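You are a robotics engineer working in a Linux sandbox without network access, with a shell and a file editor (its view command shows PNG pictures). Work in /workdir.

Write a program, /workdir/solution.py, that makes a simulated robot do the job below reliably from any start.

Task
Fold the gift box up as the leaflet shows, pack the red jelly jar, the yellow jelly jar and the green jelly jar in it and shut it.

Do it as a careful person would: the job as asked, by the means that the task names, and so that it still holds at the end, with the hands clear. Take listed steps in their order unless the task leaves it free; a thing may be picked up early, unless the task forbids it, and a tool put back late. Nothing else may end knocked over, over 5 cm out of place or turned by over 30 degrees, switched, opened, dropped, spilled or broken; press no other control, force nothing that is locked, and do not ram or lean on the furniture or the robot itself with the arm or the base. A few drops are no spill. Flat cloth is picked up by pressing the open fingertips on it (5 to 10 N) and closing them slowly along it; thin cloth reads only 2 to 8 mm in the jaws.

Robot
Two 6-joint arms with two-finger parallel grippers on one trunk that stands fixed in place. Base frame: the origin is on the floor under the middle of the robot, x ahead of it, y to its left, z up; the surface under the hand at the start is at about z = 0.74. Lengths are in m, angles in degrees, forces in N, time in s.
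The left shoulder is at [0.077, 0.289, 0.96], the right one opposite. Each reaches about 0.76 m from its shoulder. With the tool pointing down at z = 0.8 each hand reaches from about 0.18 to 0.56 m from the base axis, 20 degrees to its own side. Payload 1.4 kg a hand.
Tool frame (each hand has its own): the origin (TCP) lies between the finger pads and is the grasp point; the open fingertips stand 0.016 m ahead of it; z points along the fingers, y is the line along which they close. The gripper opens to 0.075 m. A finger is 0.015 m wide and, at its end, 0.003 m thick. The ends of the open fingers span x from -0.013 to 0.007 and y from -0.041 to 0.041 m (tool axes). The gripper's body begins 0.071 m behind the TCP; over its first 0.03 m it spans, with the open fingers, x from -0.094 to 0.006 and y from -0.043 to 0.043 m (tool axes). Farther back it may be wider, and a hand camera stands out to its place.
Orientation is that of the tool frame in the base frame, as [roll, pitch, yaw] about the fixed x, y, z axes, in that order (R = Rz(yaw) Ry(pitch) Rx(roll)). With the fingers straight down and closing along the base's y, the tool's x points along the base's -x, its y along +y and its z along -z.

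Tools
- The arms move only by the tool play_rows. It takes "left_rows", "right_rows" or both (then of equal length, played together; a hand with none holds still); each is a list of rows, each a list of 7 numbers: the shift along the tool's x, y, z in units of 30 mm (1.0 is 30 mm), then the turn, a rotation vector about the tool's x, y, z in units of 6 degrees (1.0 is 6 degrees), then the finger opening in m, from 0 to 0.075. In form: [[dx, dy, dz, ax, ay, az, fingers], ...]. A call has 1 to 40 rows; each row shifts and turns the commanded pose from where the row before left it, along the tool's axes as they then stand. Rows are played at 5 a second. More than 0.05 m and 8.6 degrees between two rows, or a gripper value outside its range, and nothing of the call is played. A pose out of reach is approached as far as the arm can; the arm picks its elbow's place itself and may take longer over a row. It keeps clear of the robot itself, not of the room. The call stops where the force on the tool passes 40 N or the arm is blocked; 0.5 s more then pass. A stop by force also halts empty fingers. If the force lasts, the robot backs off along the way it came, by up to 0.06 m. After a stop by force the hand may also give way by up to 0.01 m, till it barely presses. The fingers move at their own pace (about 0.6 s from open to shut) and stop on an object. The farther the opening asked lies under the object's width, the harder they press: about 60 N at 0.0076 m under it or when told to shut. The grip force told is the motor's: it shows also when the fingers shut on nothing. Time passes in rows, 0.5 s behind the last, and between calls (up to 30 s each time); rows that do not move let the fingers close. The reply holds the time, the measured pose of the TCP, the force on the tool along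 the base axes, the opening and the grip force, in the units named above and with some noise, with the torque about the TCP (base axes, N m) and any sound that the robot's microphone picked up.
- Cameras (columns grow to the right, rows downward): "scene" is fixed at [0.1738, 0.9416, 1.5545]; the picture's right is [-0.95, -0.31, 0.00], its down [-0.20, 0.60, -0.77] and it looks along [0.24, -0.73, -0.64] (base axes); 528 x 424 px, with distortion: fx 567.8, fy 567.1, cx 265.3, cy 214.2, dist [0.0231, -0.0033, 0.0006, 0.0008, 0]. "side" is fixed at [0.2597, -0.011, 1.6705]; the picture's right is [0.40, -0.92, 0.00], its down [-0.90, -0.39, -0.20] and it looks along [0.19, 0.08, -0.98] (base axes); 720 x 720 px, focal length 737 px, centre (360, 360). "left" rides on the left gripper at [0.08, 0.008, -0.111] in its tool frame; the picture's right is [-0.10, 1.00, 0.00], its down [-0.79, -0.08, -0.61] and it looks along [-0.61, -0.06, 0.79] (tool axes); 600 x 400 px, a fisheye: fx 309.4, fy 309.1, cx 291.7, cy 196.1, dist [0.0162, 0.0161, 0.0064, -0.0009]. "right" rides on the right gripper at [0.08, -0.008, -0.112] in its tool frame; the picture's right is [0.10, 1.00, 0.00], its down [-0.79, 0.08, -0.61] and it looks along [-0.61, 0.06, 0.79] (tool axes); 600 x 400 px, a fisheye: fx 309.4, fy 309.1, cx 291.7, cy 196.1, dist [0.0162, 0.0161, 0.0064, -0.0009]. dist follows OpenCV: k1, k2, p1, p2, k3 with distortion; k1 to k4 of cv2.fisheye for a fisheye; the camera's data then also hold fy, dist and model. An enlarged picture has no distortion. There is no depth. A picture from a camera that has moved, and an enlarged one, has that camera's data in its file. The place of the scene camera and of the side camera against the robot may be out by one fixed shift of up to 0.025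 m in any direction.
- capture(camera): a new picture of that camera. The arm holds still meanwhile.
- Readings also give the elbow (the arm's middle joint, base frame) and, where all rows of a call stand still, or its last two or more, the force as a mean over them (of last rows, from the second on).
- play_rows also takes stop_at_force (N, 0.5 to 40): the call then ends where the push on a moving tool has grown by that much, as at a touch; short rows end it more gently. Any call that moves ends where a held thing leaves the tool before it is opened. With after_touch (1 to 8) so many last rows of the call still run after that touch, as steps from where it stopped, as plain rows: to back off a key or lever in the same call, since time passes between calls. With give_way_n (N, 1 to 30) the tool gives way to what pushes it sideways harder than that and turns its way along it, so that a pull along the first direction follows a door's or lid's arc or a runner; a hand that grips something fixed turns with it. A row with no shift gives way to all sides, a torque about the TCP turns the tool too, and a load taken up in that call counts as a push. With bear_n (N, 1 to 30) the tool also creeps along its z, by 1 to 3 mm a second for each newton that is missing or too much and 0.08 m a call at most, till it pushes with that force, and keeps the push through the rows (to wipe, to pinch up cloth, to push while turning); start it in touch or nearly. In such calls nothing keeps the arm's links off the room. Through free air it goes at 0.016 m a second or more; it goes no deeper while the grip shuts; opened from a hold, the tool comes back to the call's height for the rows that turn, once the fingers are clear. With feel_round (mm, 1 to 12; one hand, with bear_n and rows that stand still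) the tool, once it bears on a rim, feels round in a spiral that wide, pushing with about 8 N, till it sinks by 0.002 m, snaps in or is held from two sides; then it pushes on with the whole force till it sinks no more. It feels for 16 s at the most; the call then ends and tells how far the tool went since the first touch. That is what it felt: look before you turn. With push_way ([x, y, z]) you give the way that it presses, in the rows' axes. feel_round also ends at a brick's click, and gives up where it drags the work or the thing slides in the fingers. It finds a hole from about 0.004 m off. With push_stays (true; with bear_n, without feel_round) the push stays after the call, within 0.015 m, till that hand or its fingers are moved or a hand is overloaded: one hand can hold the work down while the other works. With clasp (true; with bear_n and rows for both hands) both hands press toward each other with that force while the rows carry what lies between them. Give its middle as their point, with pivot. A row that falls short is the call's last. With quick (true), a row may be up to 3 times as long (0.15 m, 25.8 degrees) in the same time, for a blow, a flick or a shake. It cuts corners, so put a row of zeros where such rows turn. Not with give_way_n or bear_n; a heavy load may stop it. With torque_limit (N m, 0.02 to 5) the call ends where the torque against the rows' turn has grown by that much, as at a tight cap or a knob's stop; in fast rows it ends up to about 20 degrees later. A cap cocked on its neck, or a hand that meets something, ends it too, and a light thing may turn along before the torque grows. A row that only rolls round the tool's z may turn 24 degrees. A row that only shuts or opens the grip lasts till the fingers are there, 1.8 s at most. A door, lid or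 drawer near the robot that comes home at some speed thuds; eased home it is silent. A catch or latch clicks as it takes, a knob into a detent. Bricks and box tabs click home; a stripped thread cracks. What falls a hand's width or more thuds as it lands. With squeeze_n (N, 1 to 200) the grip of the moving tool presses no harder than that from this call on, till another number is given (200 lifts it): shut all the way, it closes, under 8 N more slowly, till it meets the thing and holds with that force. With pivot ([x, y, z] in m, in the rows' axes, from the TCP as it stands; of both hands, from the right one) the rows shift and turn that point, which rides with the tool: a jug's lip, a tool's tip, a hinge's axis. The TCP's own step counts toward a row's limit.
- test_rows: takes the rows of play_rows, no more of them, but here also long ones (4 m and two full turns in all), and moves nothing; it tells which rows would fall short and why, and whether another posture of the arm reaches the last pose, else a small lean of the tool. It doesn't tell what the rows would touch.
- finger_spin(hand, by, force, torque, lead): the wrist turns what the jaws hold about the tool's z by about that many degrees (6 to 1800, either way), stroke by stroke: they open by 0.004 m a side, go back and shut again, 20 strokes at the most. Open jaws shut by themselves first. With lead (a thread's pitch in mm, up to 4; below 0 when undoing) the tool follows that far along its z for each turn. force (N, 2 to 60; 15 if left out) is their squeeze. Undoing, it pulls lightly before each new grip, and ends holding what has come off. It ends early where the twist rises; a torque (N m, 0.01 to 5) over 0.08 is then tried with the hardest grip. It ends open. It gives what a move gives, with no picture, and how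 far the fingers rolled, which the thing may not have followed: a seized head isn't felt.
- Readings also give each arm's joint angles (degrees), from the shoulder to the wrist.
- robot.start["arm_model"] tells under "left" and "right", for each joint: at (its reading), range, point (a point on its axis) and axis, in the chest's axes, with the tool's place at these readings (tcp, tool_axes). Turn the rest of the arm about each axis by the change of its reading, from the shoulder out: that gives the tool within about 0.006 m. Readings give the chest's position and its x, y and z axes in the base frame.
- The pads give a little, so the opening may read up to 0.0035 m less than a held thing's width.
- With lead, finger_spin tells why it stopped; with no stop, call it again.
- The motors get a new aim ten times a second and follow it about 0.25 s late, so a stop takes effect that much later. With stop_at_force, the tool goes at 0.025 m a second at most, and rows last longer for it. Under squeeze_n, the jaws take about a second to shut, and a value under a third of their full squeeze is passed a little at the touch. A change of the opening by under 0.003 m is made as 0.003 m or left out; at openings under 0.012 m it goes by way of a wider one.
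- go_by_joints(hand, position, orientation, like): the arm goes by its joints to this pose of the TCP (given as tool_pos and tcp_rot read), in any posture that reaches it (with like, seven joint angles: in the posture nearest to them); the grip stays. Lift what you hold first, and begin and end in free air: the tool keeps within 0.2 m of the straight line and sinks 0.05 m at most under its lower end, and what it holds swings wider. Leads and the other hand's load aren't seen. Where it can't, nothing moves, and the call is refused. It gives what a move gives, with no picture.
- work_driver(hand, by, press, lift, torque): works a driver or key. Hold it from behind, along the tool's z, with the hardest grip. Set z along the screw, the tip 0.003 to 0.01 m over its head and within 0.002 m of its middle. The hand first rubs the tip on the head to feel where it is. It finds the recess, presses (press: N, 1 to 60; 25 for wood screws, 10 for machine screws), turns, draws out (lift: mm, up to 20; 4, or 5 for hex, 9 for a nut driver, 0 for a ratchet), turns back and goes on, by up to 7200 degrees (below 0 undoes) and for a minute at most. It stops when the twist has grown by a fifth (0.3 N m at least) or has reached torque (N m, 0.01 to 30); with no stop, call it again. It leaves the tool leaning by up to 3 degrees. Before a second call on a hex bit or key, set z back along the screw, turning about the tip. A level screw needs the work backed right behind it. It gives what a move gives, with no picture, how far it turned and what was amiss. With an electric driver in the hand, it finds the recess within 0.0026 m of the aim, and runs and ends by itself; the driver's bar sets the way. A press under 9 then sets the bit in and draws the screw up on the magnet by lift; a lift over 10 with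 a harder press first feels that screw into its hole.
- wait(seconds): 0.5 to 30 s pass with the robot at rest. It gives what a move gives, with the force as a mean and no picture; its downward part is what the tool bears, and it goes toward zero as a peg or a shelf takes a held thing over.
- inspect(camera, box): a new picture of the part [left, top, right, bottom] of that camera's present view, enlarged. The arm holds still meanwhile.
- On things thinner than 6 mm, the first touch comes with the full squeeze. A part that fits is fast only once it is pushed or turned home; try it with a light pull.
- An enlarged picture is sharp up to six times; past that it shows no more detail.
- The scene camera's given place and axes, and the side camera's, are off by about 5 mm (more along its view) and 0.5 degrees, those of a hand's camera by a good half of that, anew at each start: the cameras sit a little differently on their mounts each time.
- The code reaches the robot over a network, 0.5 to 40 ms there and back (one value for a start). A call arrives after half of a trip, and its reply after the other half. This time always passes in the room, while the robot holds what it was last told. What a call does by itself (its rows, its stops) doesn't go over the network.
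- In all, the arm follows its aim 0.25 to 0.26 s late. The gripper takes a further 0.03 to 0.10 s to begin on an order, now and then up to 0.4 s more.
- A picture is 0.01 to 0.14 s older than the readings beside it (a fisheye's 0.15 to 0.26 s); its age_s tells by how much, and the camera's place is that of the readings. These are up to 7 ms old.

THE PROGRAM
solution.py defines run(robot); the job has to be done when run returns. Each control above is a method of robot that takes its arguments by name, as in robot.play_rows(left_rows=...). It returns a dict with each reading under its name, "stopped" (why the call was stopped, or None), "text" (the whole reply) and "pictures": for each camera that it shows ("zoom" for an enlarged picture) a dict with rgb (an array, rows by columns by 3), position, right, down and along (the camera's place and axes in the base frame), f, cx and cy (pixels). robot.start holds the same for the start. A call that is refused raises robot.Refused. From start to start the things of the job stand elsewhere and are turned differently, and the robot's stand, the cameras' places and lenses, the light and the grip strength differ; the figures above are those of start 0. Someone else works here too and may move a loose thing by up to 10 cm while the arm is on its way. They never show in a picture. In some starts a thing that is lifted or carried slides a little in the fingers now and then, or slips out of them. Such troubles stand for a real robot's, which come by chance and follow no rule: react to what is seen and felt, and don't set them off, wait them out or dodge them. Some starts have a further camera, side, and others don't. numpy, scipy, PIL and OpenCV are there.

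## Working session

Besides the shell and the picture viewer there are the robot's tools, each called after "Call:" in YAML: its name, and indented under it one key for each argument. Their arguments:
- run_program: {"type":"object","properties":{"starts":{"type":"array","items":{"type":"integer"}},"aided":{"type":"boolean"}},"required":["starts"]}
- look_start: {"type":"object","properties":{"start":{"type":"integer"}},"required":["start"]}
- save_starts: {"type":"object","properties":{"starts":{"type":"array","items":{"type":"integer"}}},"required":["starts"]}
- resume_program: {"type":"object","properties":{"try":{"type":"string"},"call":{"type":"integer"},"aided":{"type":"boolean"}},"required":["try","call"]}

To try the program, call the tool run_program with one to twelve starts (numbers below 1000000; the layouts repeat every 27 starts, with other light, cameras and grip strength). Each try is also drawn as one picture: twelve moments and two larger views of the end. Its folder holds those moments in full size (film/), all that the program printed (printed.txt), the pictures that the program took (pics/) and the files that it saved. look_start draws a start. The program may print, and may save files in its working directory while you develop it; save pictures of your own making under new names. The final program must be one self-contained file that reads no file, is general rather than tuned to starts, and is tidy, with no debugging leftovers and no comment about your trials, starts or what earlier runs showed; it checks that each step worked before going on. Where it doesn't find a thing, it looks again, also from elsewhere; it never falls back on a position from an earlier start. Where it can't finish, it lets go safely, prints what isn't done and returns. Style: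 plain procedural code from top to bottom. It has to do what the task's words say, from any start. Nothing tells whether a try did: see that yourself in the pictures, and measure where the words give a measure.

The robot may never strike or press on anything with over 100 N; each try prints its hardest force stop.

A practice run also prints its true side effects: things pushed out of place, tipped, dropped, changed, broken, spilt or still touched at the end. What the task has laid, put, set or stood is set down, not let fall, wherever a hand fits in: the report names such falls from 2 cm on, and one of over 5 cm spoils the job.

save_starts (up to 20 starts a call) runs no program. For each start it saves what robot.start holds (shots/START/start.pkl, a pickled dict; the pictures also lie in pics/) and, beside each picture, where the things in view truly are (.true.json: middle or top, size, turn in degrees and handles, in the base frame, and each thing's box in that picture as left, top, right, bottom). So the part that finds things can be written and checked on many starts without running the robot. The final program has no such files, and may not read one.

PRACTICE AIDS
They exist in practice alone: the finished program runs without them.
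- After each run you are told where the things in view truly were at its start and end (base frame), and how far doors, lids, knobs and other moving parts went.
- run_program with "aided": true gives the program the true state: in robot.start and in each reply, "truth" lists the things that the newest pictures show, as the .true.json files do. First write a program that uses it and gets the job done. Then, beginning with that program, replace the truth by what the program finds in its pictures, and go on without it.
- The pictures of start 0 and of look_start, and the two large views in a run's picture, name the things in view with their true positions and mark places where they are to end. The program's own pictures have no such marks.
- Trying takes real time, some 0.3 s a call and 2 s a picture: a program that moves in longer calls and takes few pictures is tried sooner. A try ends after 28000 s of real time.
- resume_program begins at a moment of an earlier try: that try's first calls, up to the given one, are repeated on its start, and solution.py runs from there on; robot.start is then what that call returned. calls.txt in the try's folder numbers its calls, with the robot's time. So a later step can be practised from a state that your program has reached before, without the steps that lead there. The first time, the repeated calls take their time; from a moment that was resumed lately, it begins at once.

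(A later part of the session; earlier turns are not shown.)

```bash
cd /workdir && cat src/d_cam.py src/f_track.py src/h_seejar.py
```

```text
# ---------------------------------------------------------------- cameras
SIGHT = np.array([-0.37, 0, 0.93])
FINGER = [(16, -6, 3), (-12, -33, 10), (-42, -62, 21), (-66, -95, 28)]


def project(cam, P):
    """Pixels of the points P (..., 3), and their depth."""
    d = np.asarray(P) - cam["position"]
    x, y, z = d @ cam["right"], d @ cam["down"], d @ cam["along"]
    if cam.get("model") == "fisheye":
        r = np.hypot(x, y) + 1e-12
        t = np.arctan2(r, z)
        k = cam["dist"]
        s = t * (1 + t**2 * (k[0] + t**2 * (k[1] + t**2 * (k[2] + t**2 * k[3])))) / r
        x, y = x * s, y * s
    else:
        x, y = x / np.maximum(z, 1e-3), y / np.maximum(z, 1e-3)
        if cam.get("model") == "radial":
            k = cam["dist"]
            r2 = np.minimum(x * x + y * y, 1.5)
            s = 1 + r2 * (k[0] + r2 * (k[1] + r2 * k[4]))
            x, y = (x * s + 2 * k[2] * x * y + k[3] * (r2 + 2 * x * x),
                    y * s + 2 * k[3] * x * y + k[2] * (r2 + 2 * y * y))
    return np.stack([cam["cx"] + cam["f"] * x, cam["cy"] + cam.get("fy", cam["f"]) * y], -1), z


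def camera_axes(cam):
    return np.stack([cam["right"], cam["down"], cam["along"]], 1)


def placed(cam, position, axes):
    return {**cam, "position": position, "right": axes[:, 0], "down": axes[:, 1], "along": axes[:, 2]}


def nudged(cam, x):
    """The camera shifted by x[:3] and turned by x[3:]."""
    return placed(cam, cam["position"] + x[:3], rotmat(x[3:6]) @ camera_axes(cam))


def wrist_camera(arm, q, seat, offset, shift, mount):
    """Place and axes of a wrist camera for the joint readings q and a calibration."""
    p, R = forward(arm, q + offset)[:2]
    return p + shift + R @ (seat[0] + mount[:3]), R @ rotmat(mount[3:]) @ seat[1]


def develop(cam):
    """Add to a picture its brightness and its two colour ratios, as logarithms, the table being about neutral."""
    logs = np.log(cv2.GaussianBlur(cam["rgb"].astype(np.float32), (0, 0), 0.8) + 4)
    light = logs.mean(2)
    ratios = cv2.GaussianBlur(logs[..., :2] - logs[..., 1:], (0, 0), 0.7)
    ratios -= np.median(ratios[light > np.median(light)], axis=0)
    warm, pale = ratios[..., 0], ratios[..., 1]
    return {"free": np.pad(np.ones_like(light)[5:-5, 5:-5], 5), **cam, "light": light, "warm": warm, "pale": pale,
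            "card": np.minimum(warm + 0.5 * pale, 0.5)}


def read(image, pixels):
    """The image's values at pixels (..., 2)."""
    flat = np.reshape(pixels, (-1, 2)).astype(np.float32)
    rows = np.pad(flat, ((0, -len(flat) % 512 + 512), (0, 0))).reshape(-1, 512, 2)
    values = cv2.remap(image, rows, None, cv2.INTER_LINEAR, borderMode=cv2.BORDER_REPLICATE)
    return values.ravel()[:len(flat)].reshape(np.shape(pixels)[:-1])


def in_picture(view, pixels, depth):
    return (depth > 0.03) & (read(view["free"], pixels) > 0.5)


def free_of_gripper(cam, p, R, gap):
    """The part of a wrist picture that the hand's own fingers and body leave free."""
    hidden = np.zeros(cam["rgb"].shape[:2], np.float32)
    for side in (1, -1):
        rings = [[(x, side * (gap * 500 + y), z) for x in (back, 7) for y in (0, wide)] for z, back, wide in FINGER]
        for part in [a + b for a, b in zip(rings, rings[1:])]:
            pixels = project(cam, p + np.array(part) @ R.T / 1000)[0]
            cv2.fillConvexPoly(hidden, cv2.convexHull(np.int32(pixels)), 1)
    hidden[int(project(cam, p + R @ [0.007, 0, -0.06])[0][1]):] = 1
    return np.pad(1 - cv2.dilate(hidden, np.ones((9, 9)))[5:-5, 5:-5], 5)


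def wrist_view(hand):
    """A picture of a wrist camera, placed by the calibration."""
    arm = S.arm[hand]
    cam = S.robot.capture(camera=hand)["pictures"][hand]
    p, R = read_pose(hand)
    seat = R.T @ (cam["position"] - p), R.T @ camera_axes(cam)
    q, free = read_joints(hand), free_of_gripper(cam, p, R, opening(hand))
    cam = placed(cam, *wrist_camera(arm, q, seat, arm.offset, arm.shift, arm.mount))
    return develop({**cam, "q": q, "seat": seat, "free": free})


def viewpoint(hand, target, toward, tilt, distance, gap=0.0):
    """Waypoint from which the wrist camera sees a place over the fingers, looking toward a bearing."""
    R = lean(toward, tilt, toward)
    return via(hand, target - distance * R @ SIGHT, R, gap, point=LENS)

# ---------------------------------------------------------------- seeing the box
def make_edges(step=5.0):
    """Points along all edges and creases (panel, x, y, direction), and the lines that bound each panel."""
    points, fences = [], []
    for index, (_, crease, axis, outline) in enumerate(PANELS.values()):
        corners, fence = np.array(outline), []
        for a, b in zip(corners, np.roll(corners, -1, 0)):
            length = np.linalg.norm(b - a)
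            along = (b - a) / length
            out = along[::-1] * [1, -1]
            out *= np.sign(out @ (a - corners.mean(0)))
            fence.append([*out, out @ a + 0.7])
            if crease is None or abs(((a + b) / 2 - crease) @ np.abs(axis[::-1])) > 1:
                count = max(1, round(length / step))
                points += [[index, *(a + (b - a) * (i + 0.5) / count), *along] for i in range(count)]
        fences.append(np.array(fence))
    return np.array(points), fences


EDGES, FENCES = make_edges()


def box_frames(centre, yaw, angles):
    """The axes and origins (m, robot's frame) of all panels."""
    axes, origins = map(np.array, zip(*panel_frames(angles).values()))
    return turn(UP, yaw) @ axes, origins @ turn(UP, yaw).T / 1000 + [*centre, TABLE]


def edge_points(frames, edges):
    axes, origins = (f[edges[:, 0].astype(int)] for f in frames)
    return origins + (axes[:, :, 0] * edges[:, 1:2] + axes[:, :, 1] * edges[:, 2:3]) / 1000


def first_hit(frames, eye, points):
    """For the rays from the eye through the points: the first panel met (-1: none) and at what share of the way."""
    panel, share = np.full(len(points), -1), np.full(len(points), np.inf)
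    for index, (axes, origin, fence) in enumerate(zip(*frames, FENCES)):
        start, rays = (eye - origin) @ axes * 1000, (points - eye) @ axes * 1000
        way = -start[2] / (rays[:, 2] + 1e-9)
        hit = (fence[:, :2] @ (start[:2] + way[:, None] * rays[:, :2]).T < fence[:, 2:]).all(0) & (way > 0) & (way < share)
        panel[hit], share[hit] = index, way[hit]
    return panel, share


def visible_edges(view, frames, edges=EDGES):
    """The edge points that a view shows, their tangents, and on which side the card is (0: on both)."""
    eye, points, normals = view["position"], edge_points(frames, edges), frames[0][:, :, 2]
    axes = frames[0][edges[:, 0].astype(int)]
    tangents = axes[:, :, 0] * edges[:, 3:4] + axes[:, :, 1] * edges[:, 4:5]
    panel, share = first_hit(frames, eye, points)
    aside = np.cross(points - eye, tangents)
    size = np.linalg.norm(aside, axis=1)
    keep = (share > 1) | (np.abs(((points - frames[1][panel]) * normals[panel]).sum(1)) < 0.0013)
    keep &= size > 0.3 * np.linalg.norm(points - eye, axis=1)
    edges, points, tangents, aside = edges[keep], points[keep], tangents[keep], aside[keep] / size[keep, None]
    (a, b), shares = np.reshape(first_hit(frames, eye, np.vstack([points + 0.0025 * aside, points - 0.0025 * aside])), (2, 2, -1))
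    a, b = a.astype(int), b.astype(int)
    sides = (a >= 0) * 1.0 - (b >= 0)
    apart = np.abs(((frames[1][a] - frames[1][b]) * normals[a]).sum(1)) > 0.008
    keep = (sides != 0) | (a >= 0) & (apart | (np.abs((normals[a] * normals[b]).sum(1)) < 0.87))
    return edges[keep], tangents[keep], sides[keep]


def search_pose(views, half_x, half_y, swing):
    """Put the box where its outline stands out best, within a rectangle and a turn of where it is thought to be."""
    step = max(0.004, max(half_x, half_y) / 16)
    shifts, best = grid(half_x, half_y, step), (-np.inf,)
    for yaw in S.yaw + np.linspace(-swing, swing, 1 + 2 * round(swing / (500 * step))):
        frames, score = box_frames(S.centre, yaw, S.angle), 0
        for view in views:
            edges, tangents, sides = visible_edges(view, frames, EDGES[::3])
            rim = sides != 0
            width = max(2, round(step * view["f"] / np.linalg.norm(view["position"] - on_box(0, 0))))
            score += contrast(view, "card", edge_points(frames, edges[rim]), tangents[rim], sides[rim], shifts, width)
        best = max(best, (score.max(), yaw, score.argmax()))
    S.centre, S.yaw = S.centre + shifts[best[2], :2], wrap(best[1])
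    if step > 0.006:
        search_pose(views, 1.5 * step, 1.5 * step, 750 * step)


def fit_box(views, folds=()):
    """Refine the box's place and the named crease angles."""
    def frames_at(x):
        return box_frames(S.centre + x[:2], S.yaw + x[2], {**S.angle, **{n: S.angle[n] + a for n, a in zip(folds, x[3:])}})

    def edges_at(x):
        found = [(view, *visible_edges(view, frames_at(x))) for view in views]
        return [(view, lambda x, e=edges: edge_points(frames_at(x), e), *rest) for view, edges, *rest in found]

    x = snap(edges_at, np.r_[0.006, 0.006, 3, [4] * len(folds)])[0]
    S.centre, S.yaw = S.centre + x[:2], wrap(S.yaw + x[2])
    S.angle.update({n: S.angle[n] + a for n, a in zip(folds, x[3:])})


def support(views, angles):
    """For each edge point in view of the box with these crease angles: how well it is borne out, if it is on the
    outline, and its weight, which it shares with the points that crowd it in the picture."""
    frames, found, rim, weight = box_frames(S.centre, S.yaw, angles), [], [], []
    for view in views:
        edges, tangents, sides = visible_edges(view, frames)
        pixels, normals, seen = across(view, edge_points(frames, edges), tangents)
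        offsets, strength = evidence(view, "card", pixels[seen], normals[seen], sides[seen], 4)
        found.append((strength * np.exp(-(offsets / 4) ** 2)).max(1))
        rim.append(sides[seen] != 0)
        weight.append(1 / np.exp(-cdist(pixels[seen], pixels[seen], "sqeuclidean") / 30).sum(1))
    return np.concatenate(found), np.concatenate(rim), np.concatenate(weight)


def agreement(views, angles):
    found, rim, weight = support(views, angles)
    return weight @ (found - np.where(rim, 0.45, 0.25))


def outline_share(views):
    """The share of the box's outline that the views bear out."""
    found, rim, _ = support(views, S.angle)
    return (found[rim] > 0.35).sum() / max(rim.sum(), 100)


def track(views, shift, swing, folds):
    """Find the box in the views. folds gives for each crease that may have changed (expected, lowest, highest)."""
    S.angle.update({name: expected for name, (expected, _, _) in folds.items()})
    search_pose(views, shift, shift, swing)
    fit_box(views)
    for name in (n for n in PANELS if n in folds):
        expected, lowest, highest = folds[name]
        S.angle[name] = max(np.arange(lowest, highest + 1, 3.0),
                            key=lambda a: agreement(views, {**S.angle, name: a}) - min(abs(a - expected) / 25, 1))
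    fit_box(views, list(folds))
    return outline_share(views)


def nearby(*names, by=12):
    return {n: (S.angle[n], S.angle[n] - by, S.angle[n] + by) for n in names}


def box_state():
    return S.centre, S.yaw, dict(S.angle)


def set_box(state):
    S.centre, S.yaw = state[:2]
    S.angle.update(state[2])


def locate(views, shift, swing, folds):
    """Find the box where a step should have left it, or else wherever and however it is; gives the share seen."""
    before, results = box_state(), []
    loose = {**nearby(*(n for n in ("front", "back", "lid", "tuck") if S.angle["back"] > 20), by=24), **folds}
    between = [{n: (S.angle[n] + t * (a - S.angle[n]), low, high) for n, (a, low, high) in loose.items()}
               for t in (1, 0.5, 0)]
    for search in [(shift, swing, folds)] + [(0.12, 45, guess) for guess in between] + [(0.25, 180, loose)]:
        set_box(before)
        results.append((track(views, *search), box_state()))
        if results[-1][0] > 0.85:
            break
    share, state = max(results, key=lambda result: result[0])
    set_box(state if share > 0.4 else before)
    return share


def watch(toward=60):
    """Take both hands out to where their cameras see the box from either side."""
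    target = np.array([*np.clip(on_box(0, 25)[:2], [0.38, -0.05], [0.48, 0.15]), TABLE + 0.04])
    play({h: [aloft(h), viewpoint(h, target, -SIDE[h] * toward, 25, 0.4, WIDE)] for h in HANDS},
         step=0.04, hold=SETTLE, squeeze_n=200)
    views = [wrist_view(h) for h in HANDS]
    park(*HANDS)
    return views


def look(shift=0.015, swing=6, folds={}):
    """See where the box is and how it is folded; if it isn't made out, look again from elsewhere."""
    contents = {colour: in_box(S.jars[colour]) for colour in S.jars if packed(colour)}
    for toward in (60, 40, 80):
        if locate(watch(toward), shift, swing, folds) > 0.65:
            return S.jars.update({colour: on_box(*spot) for colour, spot in contents.items()})
    raise Trouble("the box cannot be made out")

# ---------------------------------------------------------------- seeing the jars
JAR = 0.02
STANDING = TABLE + JAR + 0.0015
CIRCLE = np.stack([np.cos(np.arange(36) * np.pi / 18), np.sin(np.arange(36) * np.pi / 18), np.zeros(36)], 1)
SWEEP = [np.array([x, y, TABLE]) for x, y in
         ((0.5, -0.17), (0.33, -0.17), (0.65, -0.08), (0.58, -0.3), (0.45, 0.03), (0.58, 0.2), (0.38, 0.3))]


def tinted(view, colour):
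    """The view with a channel that shows one jar's colour, by how far it lies from the colours of table and card."""
    warm, pale = view["warm"], view["pale"]
    tint = {"red": 0.4 * (warm - 0.1 - np.maximum(1.3 * pale, 0.6 * pale)),
            "yellow": np.minimum(0.6 * (pale - 0.12 - 0.7 * warm), 2 * warm),
            "green": np.minimum(-1.2 * (warm + 0.02), 0.42 * (0.6 * np.maximum(pale, 0) - warm - 0.06))}[colour]
    return {**view, "jar": np.clip(tint, 0, 0.2)}


def jar_outline(view, middle):
    """Points of a standing jar's outline and of its lid's near edge in a view, their tangents and their inner sides."""
    eye = view["position"] - middle
    facing = CIRCLE @ eye > JAR
    points, tangents = [], []
    for end in (1, -1):
        rim = facing != (end * eye[2] > JAR)
        points += list(JAR * (CIRCLE[rim] + end * UP))
        tangents += list(np.cross(UP, CIRCLE[rim]))
    for i in np.flatnonzero(facing != np.roll(facing, 1)):
        points += [JAR * (CIRCLE[i] + h * UP) for h in np.linspace(-0.85, 0.85, 7)]
        tangents += [UP] * 7
    points, tangents = middle + np.array(points), np.array(tangents)
    pixels, normals, _ = across(view, points, tangents)
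    sides, lid = np.sign(((project(view, middle)[0] - pixels) * normals).sum(1)), CIRCLE[facing]
    return (np.vstack([points, middle + JAR * (lid + UP)]), np.vstack([tangents, np.cross(UP, lid)]),
            np.r_[sides, np.zeros(len(lid))])


def fit_jar(view, middle):
    """Refine the place of a jar's middle; gives it and the share of the outline that is seen."""
    def edges_at(x):
        points, tangents, sides = jar_outline(view, middle + x)
        return [(view, lambda y: points + y - x, tangents, sides)]

    x, _, share = snap(edges_at, np.array([0.01, 0.01, 0.004]), "jar", reach=14, play_px=1.0)
    return middle + x, share


def spot_jar(view, colour, around, half):
    """Where the middle of a jar stands within half of a place, or None."""
    view, places = tinted(view, colour), np.array([*around[:2], STANDING]) + grid(half, half, 0.005)
    probes = np.vstack([0.014 * CIRCLE[::6] + 0.018 * UP, 0.014 * CIRCLE[3::6] + 0.004 * UP,
                        0.012 * CIRCLE[::9] - 0.012 * UP, 0.045 * CIRCLE[::6]])
    pixels, depth = project(view, places[:, None] + probes)
    tint = read(cv2.blur(view["jar"], (3, 3)), pixels) * in_picture(view, pixels, depth)
    on, off = tint[:, :-6], tint[:, -6:]
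    score = (on.mean(1) - off.mean(1)) * ((on > 0.14).sum(1) > 2)
    if score.max() < 0.045:
        return None
    best = places[score.argmax()]
    away = turn(UP, bearing(best - view["position"]))[:, 0]
    middle, share = max((fit_jar(view, best + d * away) for d in np.linspace(-0.018, 0.018, 5)), key=lambda fit: fit[1])
    return middle if share > 0.33 else None


def look_at(hand, place, distance=0.33):
    """A view of a place on the table from one hand's camera."""
    shoulder = S.arm[hand].point[0] * [1, 1, 0] + place * UP
    toward, far = bearing(place - shoulder), np.clip(apart(place, shoulder), 0.33, 0.75)
    target, tilt = shoulder + far * turn(UP, toward)[:, 0], np.interp(far, [0.3, 0.45, 0.75], [0, 18, 33])
    play({hand: [aloft(hand), viewpoint(hand, target, toward, tilt, distance, WIDE)]}, step=0.04, hold=SETTLE)
    return wrist_view(hand)


def find_jar(colour, guess=None):
    """Look for a jar where it is thought to be, then all over the table, till it is seen from close by."""
    for place in ([] if guess is None else [guess]) + SWEEP:
        for _ in range(3):
            hand = "right" if place[1] < 0.15 else "left"
            aimed, place = place, spot_jar(look_at(hand, place), colour, place, 0.25)
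            if hand == "left":
                park(hand)
            if place is None:
                break
            if apart(place, aimed) < 0.04:
                S.jars[colour] = place
                return
    raise Trouble("the %s jar was not found" % colour)
```

```bash
cd /workdir && cat src/m_sides.py src/k_slide.py dev/harness.py dev/x11.py; cat src/x_dev.py
```

```text
# ---------------------------------------------------------------- the ears and the side walls
# The way round each upright flap: at its angles, the push, the y of the point pushed and the hand's stance.
FRONT_EAR_WAY = [(0, 1.4, -83, 0, 38, 0), (166, 1.4, -83, 0, 38, 0)]
BACK_EAR_START = [(0, 2.6, 78, -3, 50, 72), (72, 2.2, 73, 14, 65, 82)]
BACK_EAR_WAY = [(30, 1.6, 85, 26, 61, -15), (90, 1.4, 78, 22, 55, -22), (165, 1.4, 71, 38, 41, -26)]
WING_WAY = [(0, 1.8, 172, 10, 56, 0), (45, 1.8, 172, 17, 56, -3), (105, 1.8, 162, 26, 55, -8), (168, 1.8, 162, 30, 55, -10)]


def fold_flap(hand, flap, x, way, hold):
    """Push an upright flap round, far past where it is to stay, and let it spring back."""
    out, x, (angles, *columns) = END[hand] * box_axes()[:, 0], END[hand] * x, zip(*way)

    def at(angle, pushed):
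        newtons, y, *pose = (np.interp(angle, angles, column) for column in columns)
        return pushing(hand, stance(hand, *pose), flap, x, y, {flap: angle}, newtons * pushed)

    top, R = angles[-1], stance(hand, *way[0][3:])
    place = on_panel(flap, [x, way[0][2], -20], {flap: min(S.angle[flap], angles[0])})[0]
    play({hand: [via(hand, place + 0.08 * out + 0.07 * UP, R), via(hand, place + 0.04 * out + 0.015 * UP, R)]}, hold=SETTLE)
    learn_sag(hand)
    play({hand: [via(hand, place, R)]}, step=0.02)
    play({hand: [at(a, True) for a in (*range(angles[0], top - 5, 15), top)]}, step=0.011, hold=hold)
    S.angle[flap] = 0.55 * (top - 14)
    play({hand: [at(a, False) for a in np.arange(top - 15, S.angle[flap], -20)]}, step=0.015)
    withdraw(hand, 0.1, 0.03 * out)


def fold_ears(hand):
    """With the other hand holding the box, fold in the ears at this hand's end, the front one last."""
    front, back = "front ear" + MARK[hand], "back ear" + MARK[hand]
    hold_front(OTHER[hand])
    if S.angle[back] < 22:
        fold_flap(hand, back, 123, BACK_EAR_START, 3)
    if S.angle[back] < EAR_IN:
        fold_flap(hand, back, 123, BACK_EAR_WAY, 10)
    fold_flap(hand, front, 120.5, FRONT_EAR_WAY, 10)
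    release_front(OTHER[hand])
    look(shift=0.015, folds={front: (88, -46, 115), back: (88, -46, 115), "back": (76, 55, 100),
                             **nearby("front", "wing" + MARK[hand], by=18)})


def ears_in(hand):
    return min(S.angle["front ear" + MARK[hand]], S.angle["back ear" + MARK[hand]]) > EAR_IN


def straighten_back():
    """Push the back wall upright again from behind the lid's wing."""
    hold_front("right")
    R, start = stance("left", 10, 40, 0), S.angle["back"] - 10

    def at(angle, x=108):
        return via("left", on_panel("back", [-x, 169, -7], {"back": angle})[0], R)

    play({"left": [at(start, 175), at(start)]})
    play({"left": [at(a) for a in np.linspace(start, 97, 5)]}, step=0.01, hold=5)
    play({"left": [at(80), at(70), at(70, 175)]}, step=0.02)
    release_front("right")
    look(shift=0.015, folds={"back": (85, 55, 100), **nearby("front", "lid")})


def astride(hand, inward):
    """Tool axes with the fingers either side of this hand's side wall, their tips swung inward by some degrees."""
    return box_axes() @ turn([0, END[hand], 0], inward) @ lean(90, 35 - 0.3 * inward, 90)


def raise_flat_side(hand, spot, axes):
    """While the other hand tips the box a little, get under the flat side wall and stand it up."""
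    e, holder, R, outer = END[hand], OTHER[hand], astride(hand, 50), "outer" + MARK[hand]

    def tipped(degrees):
        pivot, Q = np.array([-e * 90.8, 0, 0]), turn([0, -e, 0], degrees)
        return aim(holder, on_box(*(pivot + Q @ (spot - pivot))) + 0.0006 * degrees * UP, box_axes() @ Q @ axes,
                   push=-2 * UP * (degrees == 0))

    def at(angle):
        return pushing(hand, R, outer, e * np.interp(angle, [10, 70], [198, 188]), -4, {outer: angle}, 1)

    point = corner(R, -UP)
    play({holder: [tipped(3.5)]}, step=0.01)
    hover({hand: (on_box(e * 226, -4, 2), R, point)})
    play({hand: [aim(hand, on_box(e * x, -4, 4), R, point=point) for x in (226, 198)]}, step=0.01)
    play({hand: [at(8)], holder: [tipped(0)]}, step=0.01)
    play({hand: [at(a) for a in (20, 32, 44, 56, 68, 80, 90)]}, step=0.02)


def raise_curled_side(hand, curl):
    """Stand up a side wall that has sprung open with the lower finger, the upper one reaching over its curl."""
    e, R, outer = END[hand], astride(hand, 50), "outer" + MARK[hand]
    gap, out = np.interp(curl, [55, 100], [0.015, 0.05]), e * box_axes()[:, 0]

    def at(angle, off=0.0):
        place, Q = on_panel(outer, [e * 130, -4, -CARD / 2], {outer: angle})
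        return via(hand, place + off * (out + UP / 2), R, gap, Q[:, 2] * (off == 0), finger(R, gap + 0.003, -out))

    start = S.angle[outer]
    play({hand: [at(start, 0.09), at(start, 0.025)]}, hold=SETTLE, squeeze_n=200)
    learn_sag(hand)
    play({hand: [at(a) for a in np.linspace(start, 90, 5)]}, step=0.01)


def roll_side(hand):
    """Raise the outer wall at this hand's end, roll the inner wall over the ears and press its tab home."""
    e, (outer, top, inner) = END[hand], (name + MARK[hand] for name in ("outer", "top", "inner"))

    def at(angle):
        R, first = astride(hand, np.interp(angle, [0, 95], [50, 0])), min(0.8 * angle, 88)
        place, Q = on_panel(inner, [e * np.interp(angle, [70, 170], [188, 200]), -4, -CARD / 2],
                            {outer: 90, top: first, inner: angle - first})
        gap = np.interp(angle, [10, 75], [0, 1]) * (np.interp(angle, [100, 130], [102, 97]) - e * in_box(place)[0]) / 1000
        return aim(hand, place, R, gap, 2 * Q[:, 2], finger(R, gap + 0.003, e * box_axes()[:, 0]))

    held, curl, clicks = hold_front(OTHER[hand]), S.angle[top] + S.angle[inner], S.clicks
    if curl < 55:
        raise_flat_side(hand, *held)
    else:
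        raise_curled_side(hand, curl)
    play({hand: [at(a) for a in range(10 if curl < 55 else 130, 171, 10)]}, step=0.005, squeeze_n=200)
    clinch(hand, clicks)
    play({hand: [via(hand, on_box(e * 170, -40, 150), stance(hand, 0, 38, 0), 0.03)]})
    release_front(OTHER[hand])
    span = (90, 90, 90) if S.clicks > clicks else (90, 0, 100)
    look(shift=0.015, folds={outer: (90, 0, 95), top: span, inner: span, **nearby("front", "back")})


def clinch(hand, clicks):
    """Squeeze a rolled wall together and draw it down; if its tab doesn't click, press on its top with the palm."""
    R, x = astride(hand, 0), END[hand] * 88
    grip(hand, 0, hold=7, squeeze_n=35)
    grip(hand, 0, squeeze_n=11)
    for newtons, z in ((17, 9), (22, 6)):
        if S.clicks == clicks:
            play({hand: [aim(hand, on_box(x, -4, z), R, 0, -newtons * UP)]}, step=0.004, hold=2)
    play({hand: [aim(hand, where(hand)[0], R)]}, step=0.01)
    if S.clicks == clicks:
        R = box_axes() @ lean(90, 49, 90)
        grip(hand, 0.013)
        play({hand: [aim(hand, on_box(x, -33, 69), R, 0.013, point=PALM)]}, step=0.008)
        grip(hand, 0, hold=5, squeeze_n=4)
        play({hand: [aim(hand, on_box(x, -33, 59), R, 0, -26 * UP, PALM)]}, step=0.004, hold=3)
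        play({hand: [aim(hand, on_box(x, -33, 66), R, point=PALM)]}, step=0.01)
    grip(hand, 0.03, squeeze_n=200)
    withdraw(hand, 0.08)


def side_done(hand):
    return S.angle["outer" + MARK[hand]] > 82 and S.angle["top" + MARK[hand]] + S.angle["inner" + MARK[hand]] > 160


def lean_lid_back():
    """Bend the lid backward, out of the way of the jars."""
    hold_front("left")
    R = stance("right", 60, 45, 60)

    def at(angle, off=0.0, newtons=0.0):
        place, Q = on_panel("lid", [45, 200, CARD / 2 + off], {"lid": angle})
        return aim("right", place, R, 0, -newtons * Q[:, 2], corner(R, -Q[:, 2]))

    start = max(S.angle["lid"], -5)
    play({"right": [at(start, 40), at(start, 5)]})
    play({"right": [at(a, 0, 1.3) for a in np.linspace(start, -50, 6)]}, step=0.015, hold=10)
    play({"right": [at(-35), at(-15), at(0), at(0, 40)]}, step=0.02)
    release_front("left")
    look(shift=0.015, folds={"lid": (-20, -45, 20), **nearby("tuck")})

# ---------------------------------------------------------------- sliding the flat blank over the table
HUB = (0, 45)
TURNING_PLACE = np.array([0.42, 0.085])


def drag_axes(hand, track):
    """Tool axes with which a hand reaches the whole track, its fingertips trailing if they can."""
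    back = track[0] - track[-1]
    outward = track.mean(0) - S.arm[hand].point[0]
    for way, tilt in ((back, 8), (outward, 0), (outward, 8), (outward, 15), (outward, 25)):
        R = lean(bearing(way), tilt)
        if all(reaches(hand, p, R) for p in (track[0], track[0] + 0.02 * UP, track[-1], track[-1] - back * 0.1)):
            return R


def drag(tracks):
    """Press closed fingertips on the card and lead them along their tracks."""
    axes = {h: drag_axes(h, t) for h, t in tracks.items()}
    if any(R is None for R in axes.values()):
        raise Trouble("the blank lies out of reach")
    points = {h: corner(axes[h], -UP) for h in tracks}
    hover({h: (t[0], axes[h], points[h]) for h, t in tracks.items()})
    press, ways, ends, pulls = -10 * UP, {}, {}, {}
    for h, t in tracks.items():
        t = t + land(h, t[0], axes[h], points[h]) - t[0]
        heading = np.gradient(t, axis=0)
        heading /= np.linalg.norm(heading, axis=1)[:, None] + 0.0003
        ways[h] = [aim(h, p, axes[h], 0, press + 5.5 * d, points[h]) for p, d in zip(t, heading)]
        ends[h], pulls[h] = t[-1], press + 5.5 * heading[-1]
    play(ways, step=0.012)
    extra = {h: np.zeros(3) for h in tracks}
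    for _ in range(3):
        lag = {h: (ends[h] - where(h, points[h])[0]) * [1, 1, 0] for h in tracks}
        if max(np.linalg.norm(v) for v in lag.values()) < 0.002:
            break
        extra = {h: np.clip(extra[h] + lag[h], -0.015, 0.015) for h in tracks}
        play({h: [via(h, ends[h] + extra[h], axes[h], 0, pulls[h], points[h])] for h in tracks}, step=0.008)
    ends = {h: where(h, points[h])[0] for h in tracks}
    play({h: [via(h, p, axes[h], 0, press, points[h]), via(h, p + 0.006 * UP, axes[h], point=points[h])]
          for h, p in ends.items()}, step=0.012)
    play({h: [via(h, p + 0.07 * UP, axes[h])] for h, p in ends.items()})


def off_place():
    return np.r_[TURNING_PLACE - on_box(*HUB)[:2], 0]


def shift_blank():
    """One hand draws the blank toward the turning place."""
    start = on_box(0, 0, CARD)
    shift = off_place()
    end = start + shift
    end[0] = max(end[0], min(start[0], TURNING_PLACE[0] - 0.03))
    hand = "left" if start[1] + end[1] > 0 else "right"
    drag({hand: np.linspace(start, end, 8)})
    S.centre = S.centre + (end - start)[:2]
    look(shift=0.05, swing=25)


def off_blank(place):
    """How far a place lies outside the flat blank."""
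    spot = tuple(map(float, in_box(place)[:2]))
    return -max(cv2.pointPolygonTest(np.float32(panel[3]), spot, True) for panel in PANELS.values()) / 1000


def on_card(place):
    return all(off_blank(place + 0.014 * way) < 0.003 for way in CIRCLE[::6])


def turn_blank():
    """Both hands, far apart, turn the blank about its hub till the lid lies to the left."""
    hub, swing = on_box(*HUB, CARD), np.clip(wrap(-S.yaw) * 1.15, -46, 46)
    way = turn(UP, -swing / 2)[:, 1]
    radius = next((r for r in (0.135, 0.125, 0.11) if on_card(hub + r * way) and on_card(hub - r * way)), 0.095)
    steps = np.linspace(0, swing, 4 + int(abs(swing) / 8))
    drag({h: np.array([hub + SIDE[h] * radius * turn(UP, a) @ way for a in steps]) for h in HANDS})
    S.yaw += swing / 1.15
    S.centre = hub[:2] - (box_axes() @ [*HUB, 0])[:2] / 1000
    look(shift=0.04, swing=25)


def blank_near():
    return np.linalg.norm(off_place()) < 0.025


def blank_turned():
    return abs(wrap(S.yaw)) < 5


def blank_placed(within=0.013):
    return np.linalg.norm(off_place()) < within and blank_turned()

# ================================================================ dev harness
import pickle, os, glob, time, sys, traceback
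np.set_printoptions(precision=3,suppress=True,linewidth=170)
CFG=SimpleNamespace(log=False,fix=False,trace=False,stop=None,pics=False)
class Wrapped:
    def __init__(s,r,n): s.r=r; s.n=n; s.start=r.start; s.Refused=r.Refused; s.truth=[]
    def __getattr__(s,k):
        f=getattr(s.r,k)
        def g(**kw):
            s.n+=1; out=f(**kw); s.last=out
            if k in('capture','inspect'):
                if 'truth' in out: truth_update(out)
            elif k!='test_rows':
                extra=[l for l in out['text'].split('\n') if not any(l.startswith(k) for k in ('left_','right_','clock','chest','left joints','right joints','stops so far'))]
                if extra: print('   !',s.n,caller(),str(extra)[:260])
            return out
        return g
def caller():
    return '/'.join('%s:%d'%(f.name,f.lineno) for f in traceback.extract_stack() if f.name in globals() and f.name not in('caller','run','until','play','_play','send','staged','move','grip'))[-60:]
NAMES={'front wall':'front','back wall':'back','lid':'lid','tuck flap':'tuck'}
for a,b in (('right','+'),('left','-')):
    NAMES.update({a+' front ear':'front ear'+b,a+' back ear':'back ear'+b,a+' lid wing':'wing'+b,a+' outer wall':'outer'+b,a+' wall top':'top'+b,a+' inner wall':'inner'+b})
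def things(r):
    t=r['truth']
    if isinstance(t,dict): t=t['things']
    return {x['name'].replace('gift box ',''):x for x in t}
def truth_update(r):
    t=things(r); V=S.true
    for k,v in t.items():
        if 'now' in v: V.angle[NAMES[k]]=v['now']; V.when[NAMES[k]]=S.robot.n if hasattr(S,'robot') else 0
        if 'jar' in k:
            c=k.split()[0]; p=np.array(v['centre']); V.jars[c]=p; V.jar_tilt[c]=v.get('tilt')
    if 'gift box' in t:
        b=t['gift box']; c=np.array(b['centre'][:2]); fresh={NAMES[k] for k in t if k in NAMES}
        def chain(n): return [] if PANELS[n][0]=='base' else [PANELS[n][0]]+chain(PANELS[n][0])
        parts=[k for k in t if k in NAMES and 'pivot' in t[k]]
        free=sorted({a for k in parts for a in chain(NAMES[k])}-fresh)
        def f(x):
            Fm=panel_frames({**V.angle,**dict(zip(free,x[3:]))}); out=[x[:2]-c,[(x[2]-b['yaw'])*0.001],(x[3:]-[V.angle[n] for n in free])*2e-5]
            for k in parts:
                n=NAMES[k]; R,tt=Fm[n]; Q=turn(UP,x[2]); p=Q@(R@[*PANELS[n][1],0]+tt)/1000+[*x[:2],TABLE]; ax=Q@R@[*PANELS[n][2],0]; d=p-t[k]['pivot']
                out.append(d-ax*(d@ax))
            return np.concatenate(out)
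        x=least_squares(f,[*c,b['yaw'],*[V.angle[n] for n in free]],x_scale=[.001,.001,1]+[1]*len(free)).x; V.centre=x[:2]; V.yaw=x[2]; V.tilt=b.get('tilt')
        for n,a in zip(free,x[3:]):
            if abs(a-V.angle[n])>2: V.angle[n]=a
            V.when[n]=S.robot.n if hasattr(S,'robot') else 0
def mine(p):
    o,m,a=S.gauge; return np.r_[m+turn(UP,a)[:2,:2]@(p[:2]-o),p[2:]]
def short(k): return k.replace(' ear','E').replace('front','fr').replace('back','bk')
def show(tag):
    V=S.true; old=V.shown; ch={k:v for k,v in V.angle.items() if abs(v-old.get(k,0))>1.9}; old.update(ch)
    return '%s %s | c %s %.1f%s'%(tag,' '.join('%s=%.0f'%(short(k),v) for k,v in ch.items()),np.round(mine(V.centre)*1000),wrap(V.yaw+S.gauge[2]),' TILT %s'%V.tilt if V.tilt else '')
def pack_view(v): return {**{k:x for k,x in v.items() if k not in('rgb','light','warm','pale','card','jar','free')},'mask':cv2.imencode('.png',np.uint8(v['free']))[1],'png':cv2.imencode('.png',v['rgb'])[1]}
def record(kind,**d):
    S.records=getattr(S,'records',0)+1; V=S.true
    if S.aided and hasattr(S,'gauge'):
        d['true']=dict(centre=mine(V.centre),yaw=V.yaw+S.gauge[2],angle=dict(V.angle),jars={c:mine(p) for c,p in V.jars.items()},jar_tilt=dict(V.jar_tilt),age={k:S.robot.n-n for k,n in V.when.items()})
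    pickle.dump(d,open('rec_%03d_%s.pkl'%(S.records,kind),'wb'))
_locate=locate
def locate(views,shift,swing,folds):
    prior=dict(centre=S.centre.copy(),yaw=S.yaw,angle=dict(S.angle)); t0=time.time()
    share=_locate(views,shift,swing,folds); t0=time.time()-t0
    who=[f.name for f in traceback.extract_stack() if f.name in globals() and f.name not in('look','locate')][-1]
    record('box',views=[pack_view(v) for v in views],prior=prior,args=(shift,swing,folds),who=who)
    if S.aided and hasattr(S,'gauge'):
        V=S.true; e=(S.centre-mine(V.centre))*1000; ey=wrap(S.yaw-V.yaw-S.gauge[2]); ea={k:S.angle[k]-v for k,v in V.angle.items() if abs(S.angle[k]-v)>3 and S.robot.n-V.when.get(k,-9)<5}
        print('#%d'%S.records,show(who),'|',' '.join('%s=%.0f'%(short(k),S.angle[k]) for k in folds if S.robot.n-V.when.get(k,-9)>=5),'| err %s %.1f'%(np.round(e,1),ey),' '.join('%s%+.0f'%(short(k),v) for k,v in ea.items()),'sh %.2f'%share,'%.0fs'%t0 if t0>2 else '')
        if CFG.fix:
            if np.linalg.norm(e)>5 or abs(ey)>2.5: S.centre=mine(V.centre); S.yaw=wrap(V.yaw+S.gauge[2]); print('    FIXED POSE')
            for k,v in V.angle.items():
                if abs(S.angle[k]-v)>7: S.angle[k]=v
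    else: print('#%d'%S.records,who,' '.join('%s=%.0f'%(short(k),S.angle[k]) for k in folds),np.round(S.centre*1000),'%.1f sh %.2f'%(S.yaw,share))
    return share
_look=look
def look(*a,**k):
    _look(*a,**k); mark()
    if CFG.stop and CFG.stop(): raise SystemExit
_spot=spot_jar
def spot_jar(view,colour,around,half):
    p=_spot(view,colour,around,half)
    record('jar',views=[pack_view(view)],args=(colour,around,half))
    if S.aided:
        q=mine(S.true.jars[colour]) if colour in S.true.jars else None
        e=None if p is None or q is None else np.round((p-q)[:2]*1000,1)
        if p is None or q is None or np.linalg.norm(e)>(4 if half<0.1 else 8) or S.true.jar_tilt.get(colour): print('#%d'%S.records,'jar',colour,half,'seen',p,'true',q,'err',e,S.true.jar_tilt.get(colour))
    elif p is None: print('#%d'%S.records,'jar',colour,half,'none')
    return p
_play=play
def play(paths,**k):
    _play(paths,**k)
    if CFG.log:
        print('     ',S.robot.n,caller().split('/')[-1],' '.join('%s %s lag%s F%s o%.1f'%(h[0],np.round(in_box(where(h)[0])),np.round((where(h)[0]-goal_pose(h)[0])@box_axes()*1000),np.round(force(h)),opening(h)*1000) for h in paths))
    if CFG.trace and S.aided:
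        cam=CFG.trace if isinstance(CFG.trace,str) else 'scene'; c=S.fixed[cam]; (u,v),z=project(c,on_box(*getattr(CFG,"at",(0,0,50)))); h=getattr(CFG,"half",0.24)*c['f']/z; H,W=c['size']
        r=S.robot.inspect(camera=cam,box=[int(np.clip(a,0,m)) for a,m in ((u-h,W),(v-h,H),(u+h,W),(v+h,H))])
        tag=caller().split('/')[-2:]; 
        if CFG.pics: save(tag[-1].replace(':','_'),r['pictures']['zoom']['rgb'])
        print('     ',show('/'.join(tag)),' '.join('%s F%s o%.1f'%(h[0],np.round(force(h)),opening(h)*1000) for h in paths))
def save(name,rgb):
    S.shot=getattr(S,'shot',0)+1; cv2.imwrite('v%02d_%s.jpg'%(S.shot,name),rgb[...,::-1])
def fingerprint(r): return '%.1f_'%r['clock']+'_'.join('%.1f'%(v*1000) for h in HANDS for v in r[h+'_tool_pos'])
def mark():
    d={k:v for k,v in vars(S).items() if k not in('robot','shot')}
    d['n']=S.robot.n; d['reading']={k:v for k,v in S.reading.items() if k not in('pictures','truth')}
    key='%s_%d'%(os.path.basename(os.getcwd()),S.robot.n)
    pickle.dump(d,open('/workdir/state/%s.pkl'%key,'wb'))
    open('/workdir/state/index.txt','a').write('%s %s %s\n'%(key,fingerprint(S.reading),S.robot.n))
    print('      @%d t%.0f'%(S.robot.n,S.reading['clock']))
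STAGES=['get_bearings','lay_out','raise_walls','close_sides','pack','shut']
def begin(robot):
    if robot.start.get('clock',0)>0.5:
        me=np.array([float(v) for v in fingerprint(robot.start).split('_')])
        rows=[l.split() for l in open('/workdir/state/index.txt')][::-1]
        key,fp,n=min(rows,key=lambda r:np.abs(np.array([float(v) for v in r[1].split('_')])-me).sum())
        vars(S).update(pickle.load(open('/workdir/state/%s.pkl'%key,'rb'))); S.robot=Wrapped(robot,S.n); S.reading=robot.start; [vars(a).setdefault('sure',True) for a in S.arm.values()]
        print('resumed',key,fp,fingerprint(robot.start)); S.aided=S.aided and 'truth' in robot.start; return
    S.stage=0; S.aided='truth' in robot.start
    S.true=SimpleNamespace(angle=dict.fromkeys(PANELS,0.0),jars={},jar_tilt={},shown={},when={})
    if S.aided: truth_update(robot.start)
    S.fixed={k:{**{a:b for a,b in c.items() if a!='rgb'},'size':c['rgb'].shape[:2]} for k,c in robot.start['pictures'].items() if k not in HANDS}
    wake(Wrapped(robot,0))
_align=align_camera
def align_camera(view,shift,swing):
    out=_align(view,shift,swing)
    if 'q' in view:
        S.cal=getattr(S,'cal',0)+1; S.shares=getattr(S,'shares',[])+[round(out[2],2)]
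        pickle.dump(dict(views=[pack_view(view)],prior=dict(centre=S.centre,yaw=S.yaw,angle=dict(S.angle)),args=(shift,swing),arm=S.arm),open('cal_%03d.pkl'%S.cal,'wb'))
    return out
_calibrate=calibrate
def calibrate(hand):
    S.shares=[]; ok=_calibrate(hand); a=S.arm[hand]
    print(hand,ok,np.round(np.degrees(a.offset),1),np.round(a.shift*1000),np.round(a.mount[:3]*1000),getattr(a,'count',0),'%.2f'%getattr(a,'misfit',0),np.sort(S.shares)[:4]); return ok
_fit_arm=fit_arm
def fit_arm(arm,touches=()):
    def errs(): return np.round([((forward(arm,q+arm.offset)[0]+arm.shift+forward(arm,q+arm.offset)[1]@pt)[2]-z)*1000 for q,pt,z in touches],1)
    e0=errs(); arm.misfit=_fit_arm(arm,touches); arm.count=len(arm.sightings)
    if touches: print('touch',e0,'->',errs(),'%.2f'%arm.misfit)
    return arm.misfit
_land=land
def land(hand,place,R,point=TIP):
    p=_land(hand,place,R,point); e=(p[2]-place[2])*1000
    if abs(e)>2.8: print('land',hand,'%.1f'%e)
    return p
def run(robot):
    t0=time.time(); begin(robot)
    try:
        while S.stage<len(STAGES):
            globals()[STAGES[S.stage]]()
            if S.stage==0:
                if S.aided: S.gauge=(S.true.centre.copy(),S.centre.copy(),wrap(S.yaw-S.true.yaw)); print('gauge',np.round((S.centre-S.true.centre)*1000,1),'%.2f'%S.gauge[2])
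            S.stage+=1; mark()
            if CFG.stop and CFG.stop(): return
        print('DONE')
    except Trouble as trouble:
        print('NOT DONE:',trouble,[f.name for f in traceback.extract_tb(sys.exc_info()[2])][-5:])
    except SystemExit: return
    come_clear()
    if S.aided: print(' '.join('%s=%.0f'%(short(k),v) for k,v in S.true.angle.items() if k!='base'))
    print('cpu %.0f real %.0f'%(time.process_time(),time.time()-t0)); print(' '*2100)
def after(name): return lambda: name in [f.name for f in traceback.extract_stack()]
def displace(colour,to):
    old=S.jars[colour].copy(); to=np.array([*to,STANDING])
    play({"right": [at_jar("right", on_box(210, -25, 100), stance("right", 0, PACKING_LEAN, 0), 0.04, JAR_GAP)]}, step=0.04)
    for tilt in LEANS:
        a,b=jar_axes('right',colour,old,tilt),jar_axes('right',colour,to,tilt,0.05)
        if a is not None and b is not None: break
    else: print('cannot displace',colour); return
    print('displace',colour,old,to,tilt,'at hand',at_hand(colour,to))
    for _ in range(3):
        if hover_over_jar('right',colour,a): break
    take_jar('right',colour,a); play({'right':[at_jar('right',to,b,0.06)]}); set_jar_down('right',colour,to,b)
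    play({'right':[aloft('right')]}); park('right'); S.jars[colour]=old
def x():
    print({c:np.round(p,3) for c,p in S.jars.items()})
    far=max(COLOURS,key=lambda c:S.jars[c][0]+S.jars[c][1]); near=min(COLOURS,key=lambda c:S.jars[c][0])
    displace(far,(0.685,-0.10)); displace(near,(0.45,-0.115))
    pack()
    for hand in HANDS[::-1]: fold_wing(hand)
    bend_tuck(); guide_tuck(); move("right", goal_pose("right")[0] + 0.07 * UP); look(shift=0.015, folds={"lid": (90, 0, 93), "tuck": (90, 30, 100)})
    until(lid_shut, shut_lid, "the lid is not shut", ["lid", "tuck"])
STAGES[4:]=['x']
import pickle, os, glob, time
np.set_printoptions(precision=3,suppress=True,linewidth=170)
```

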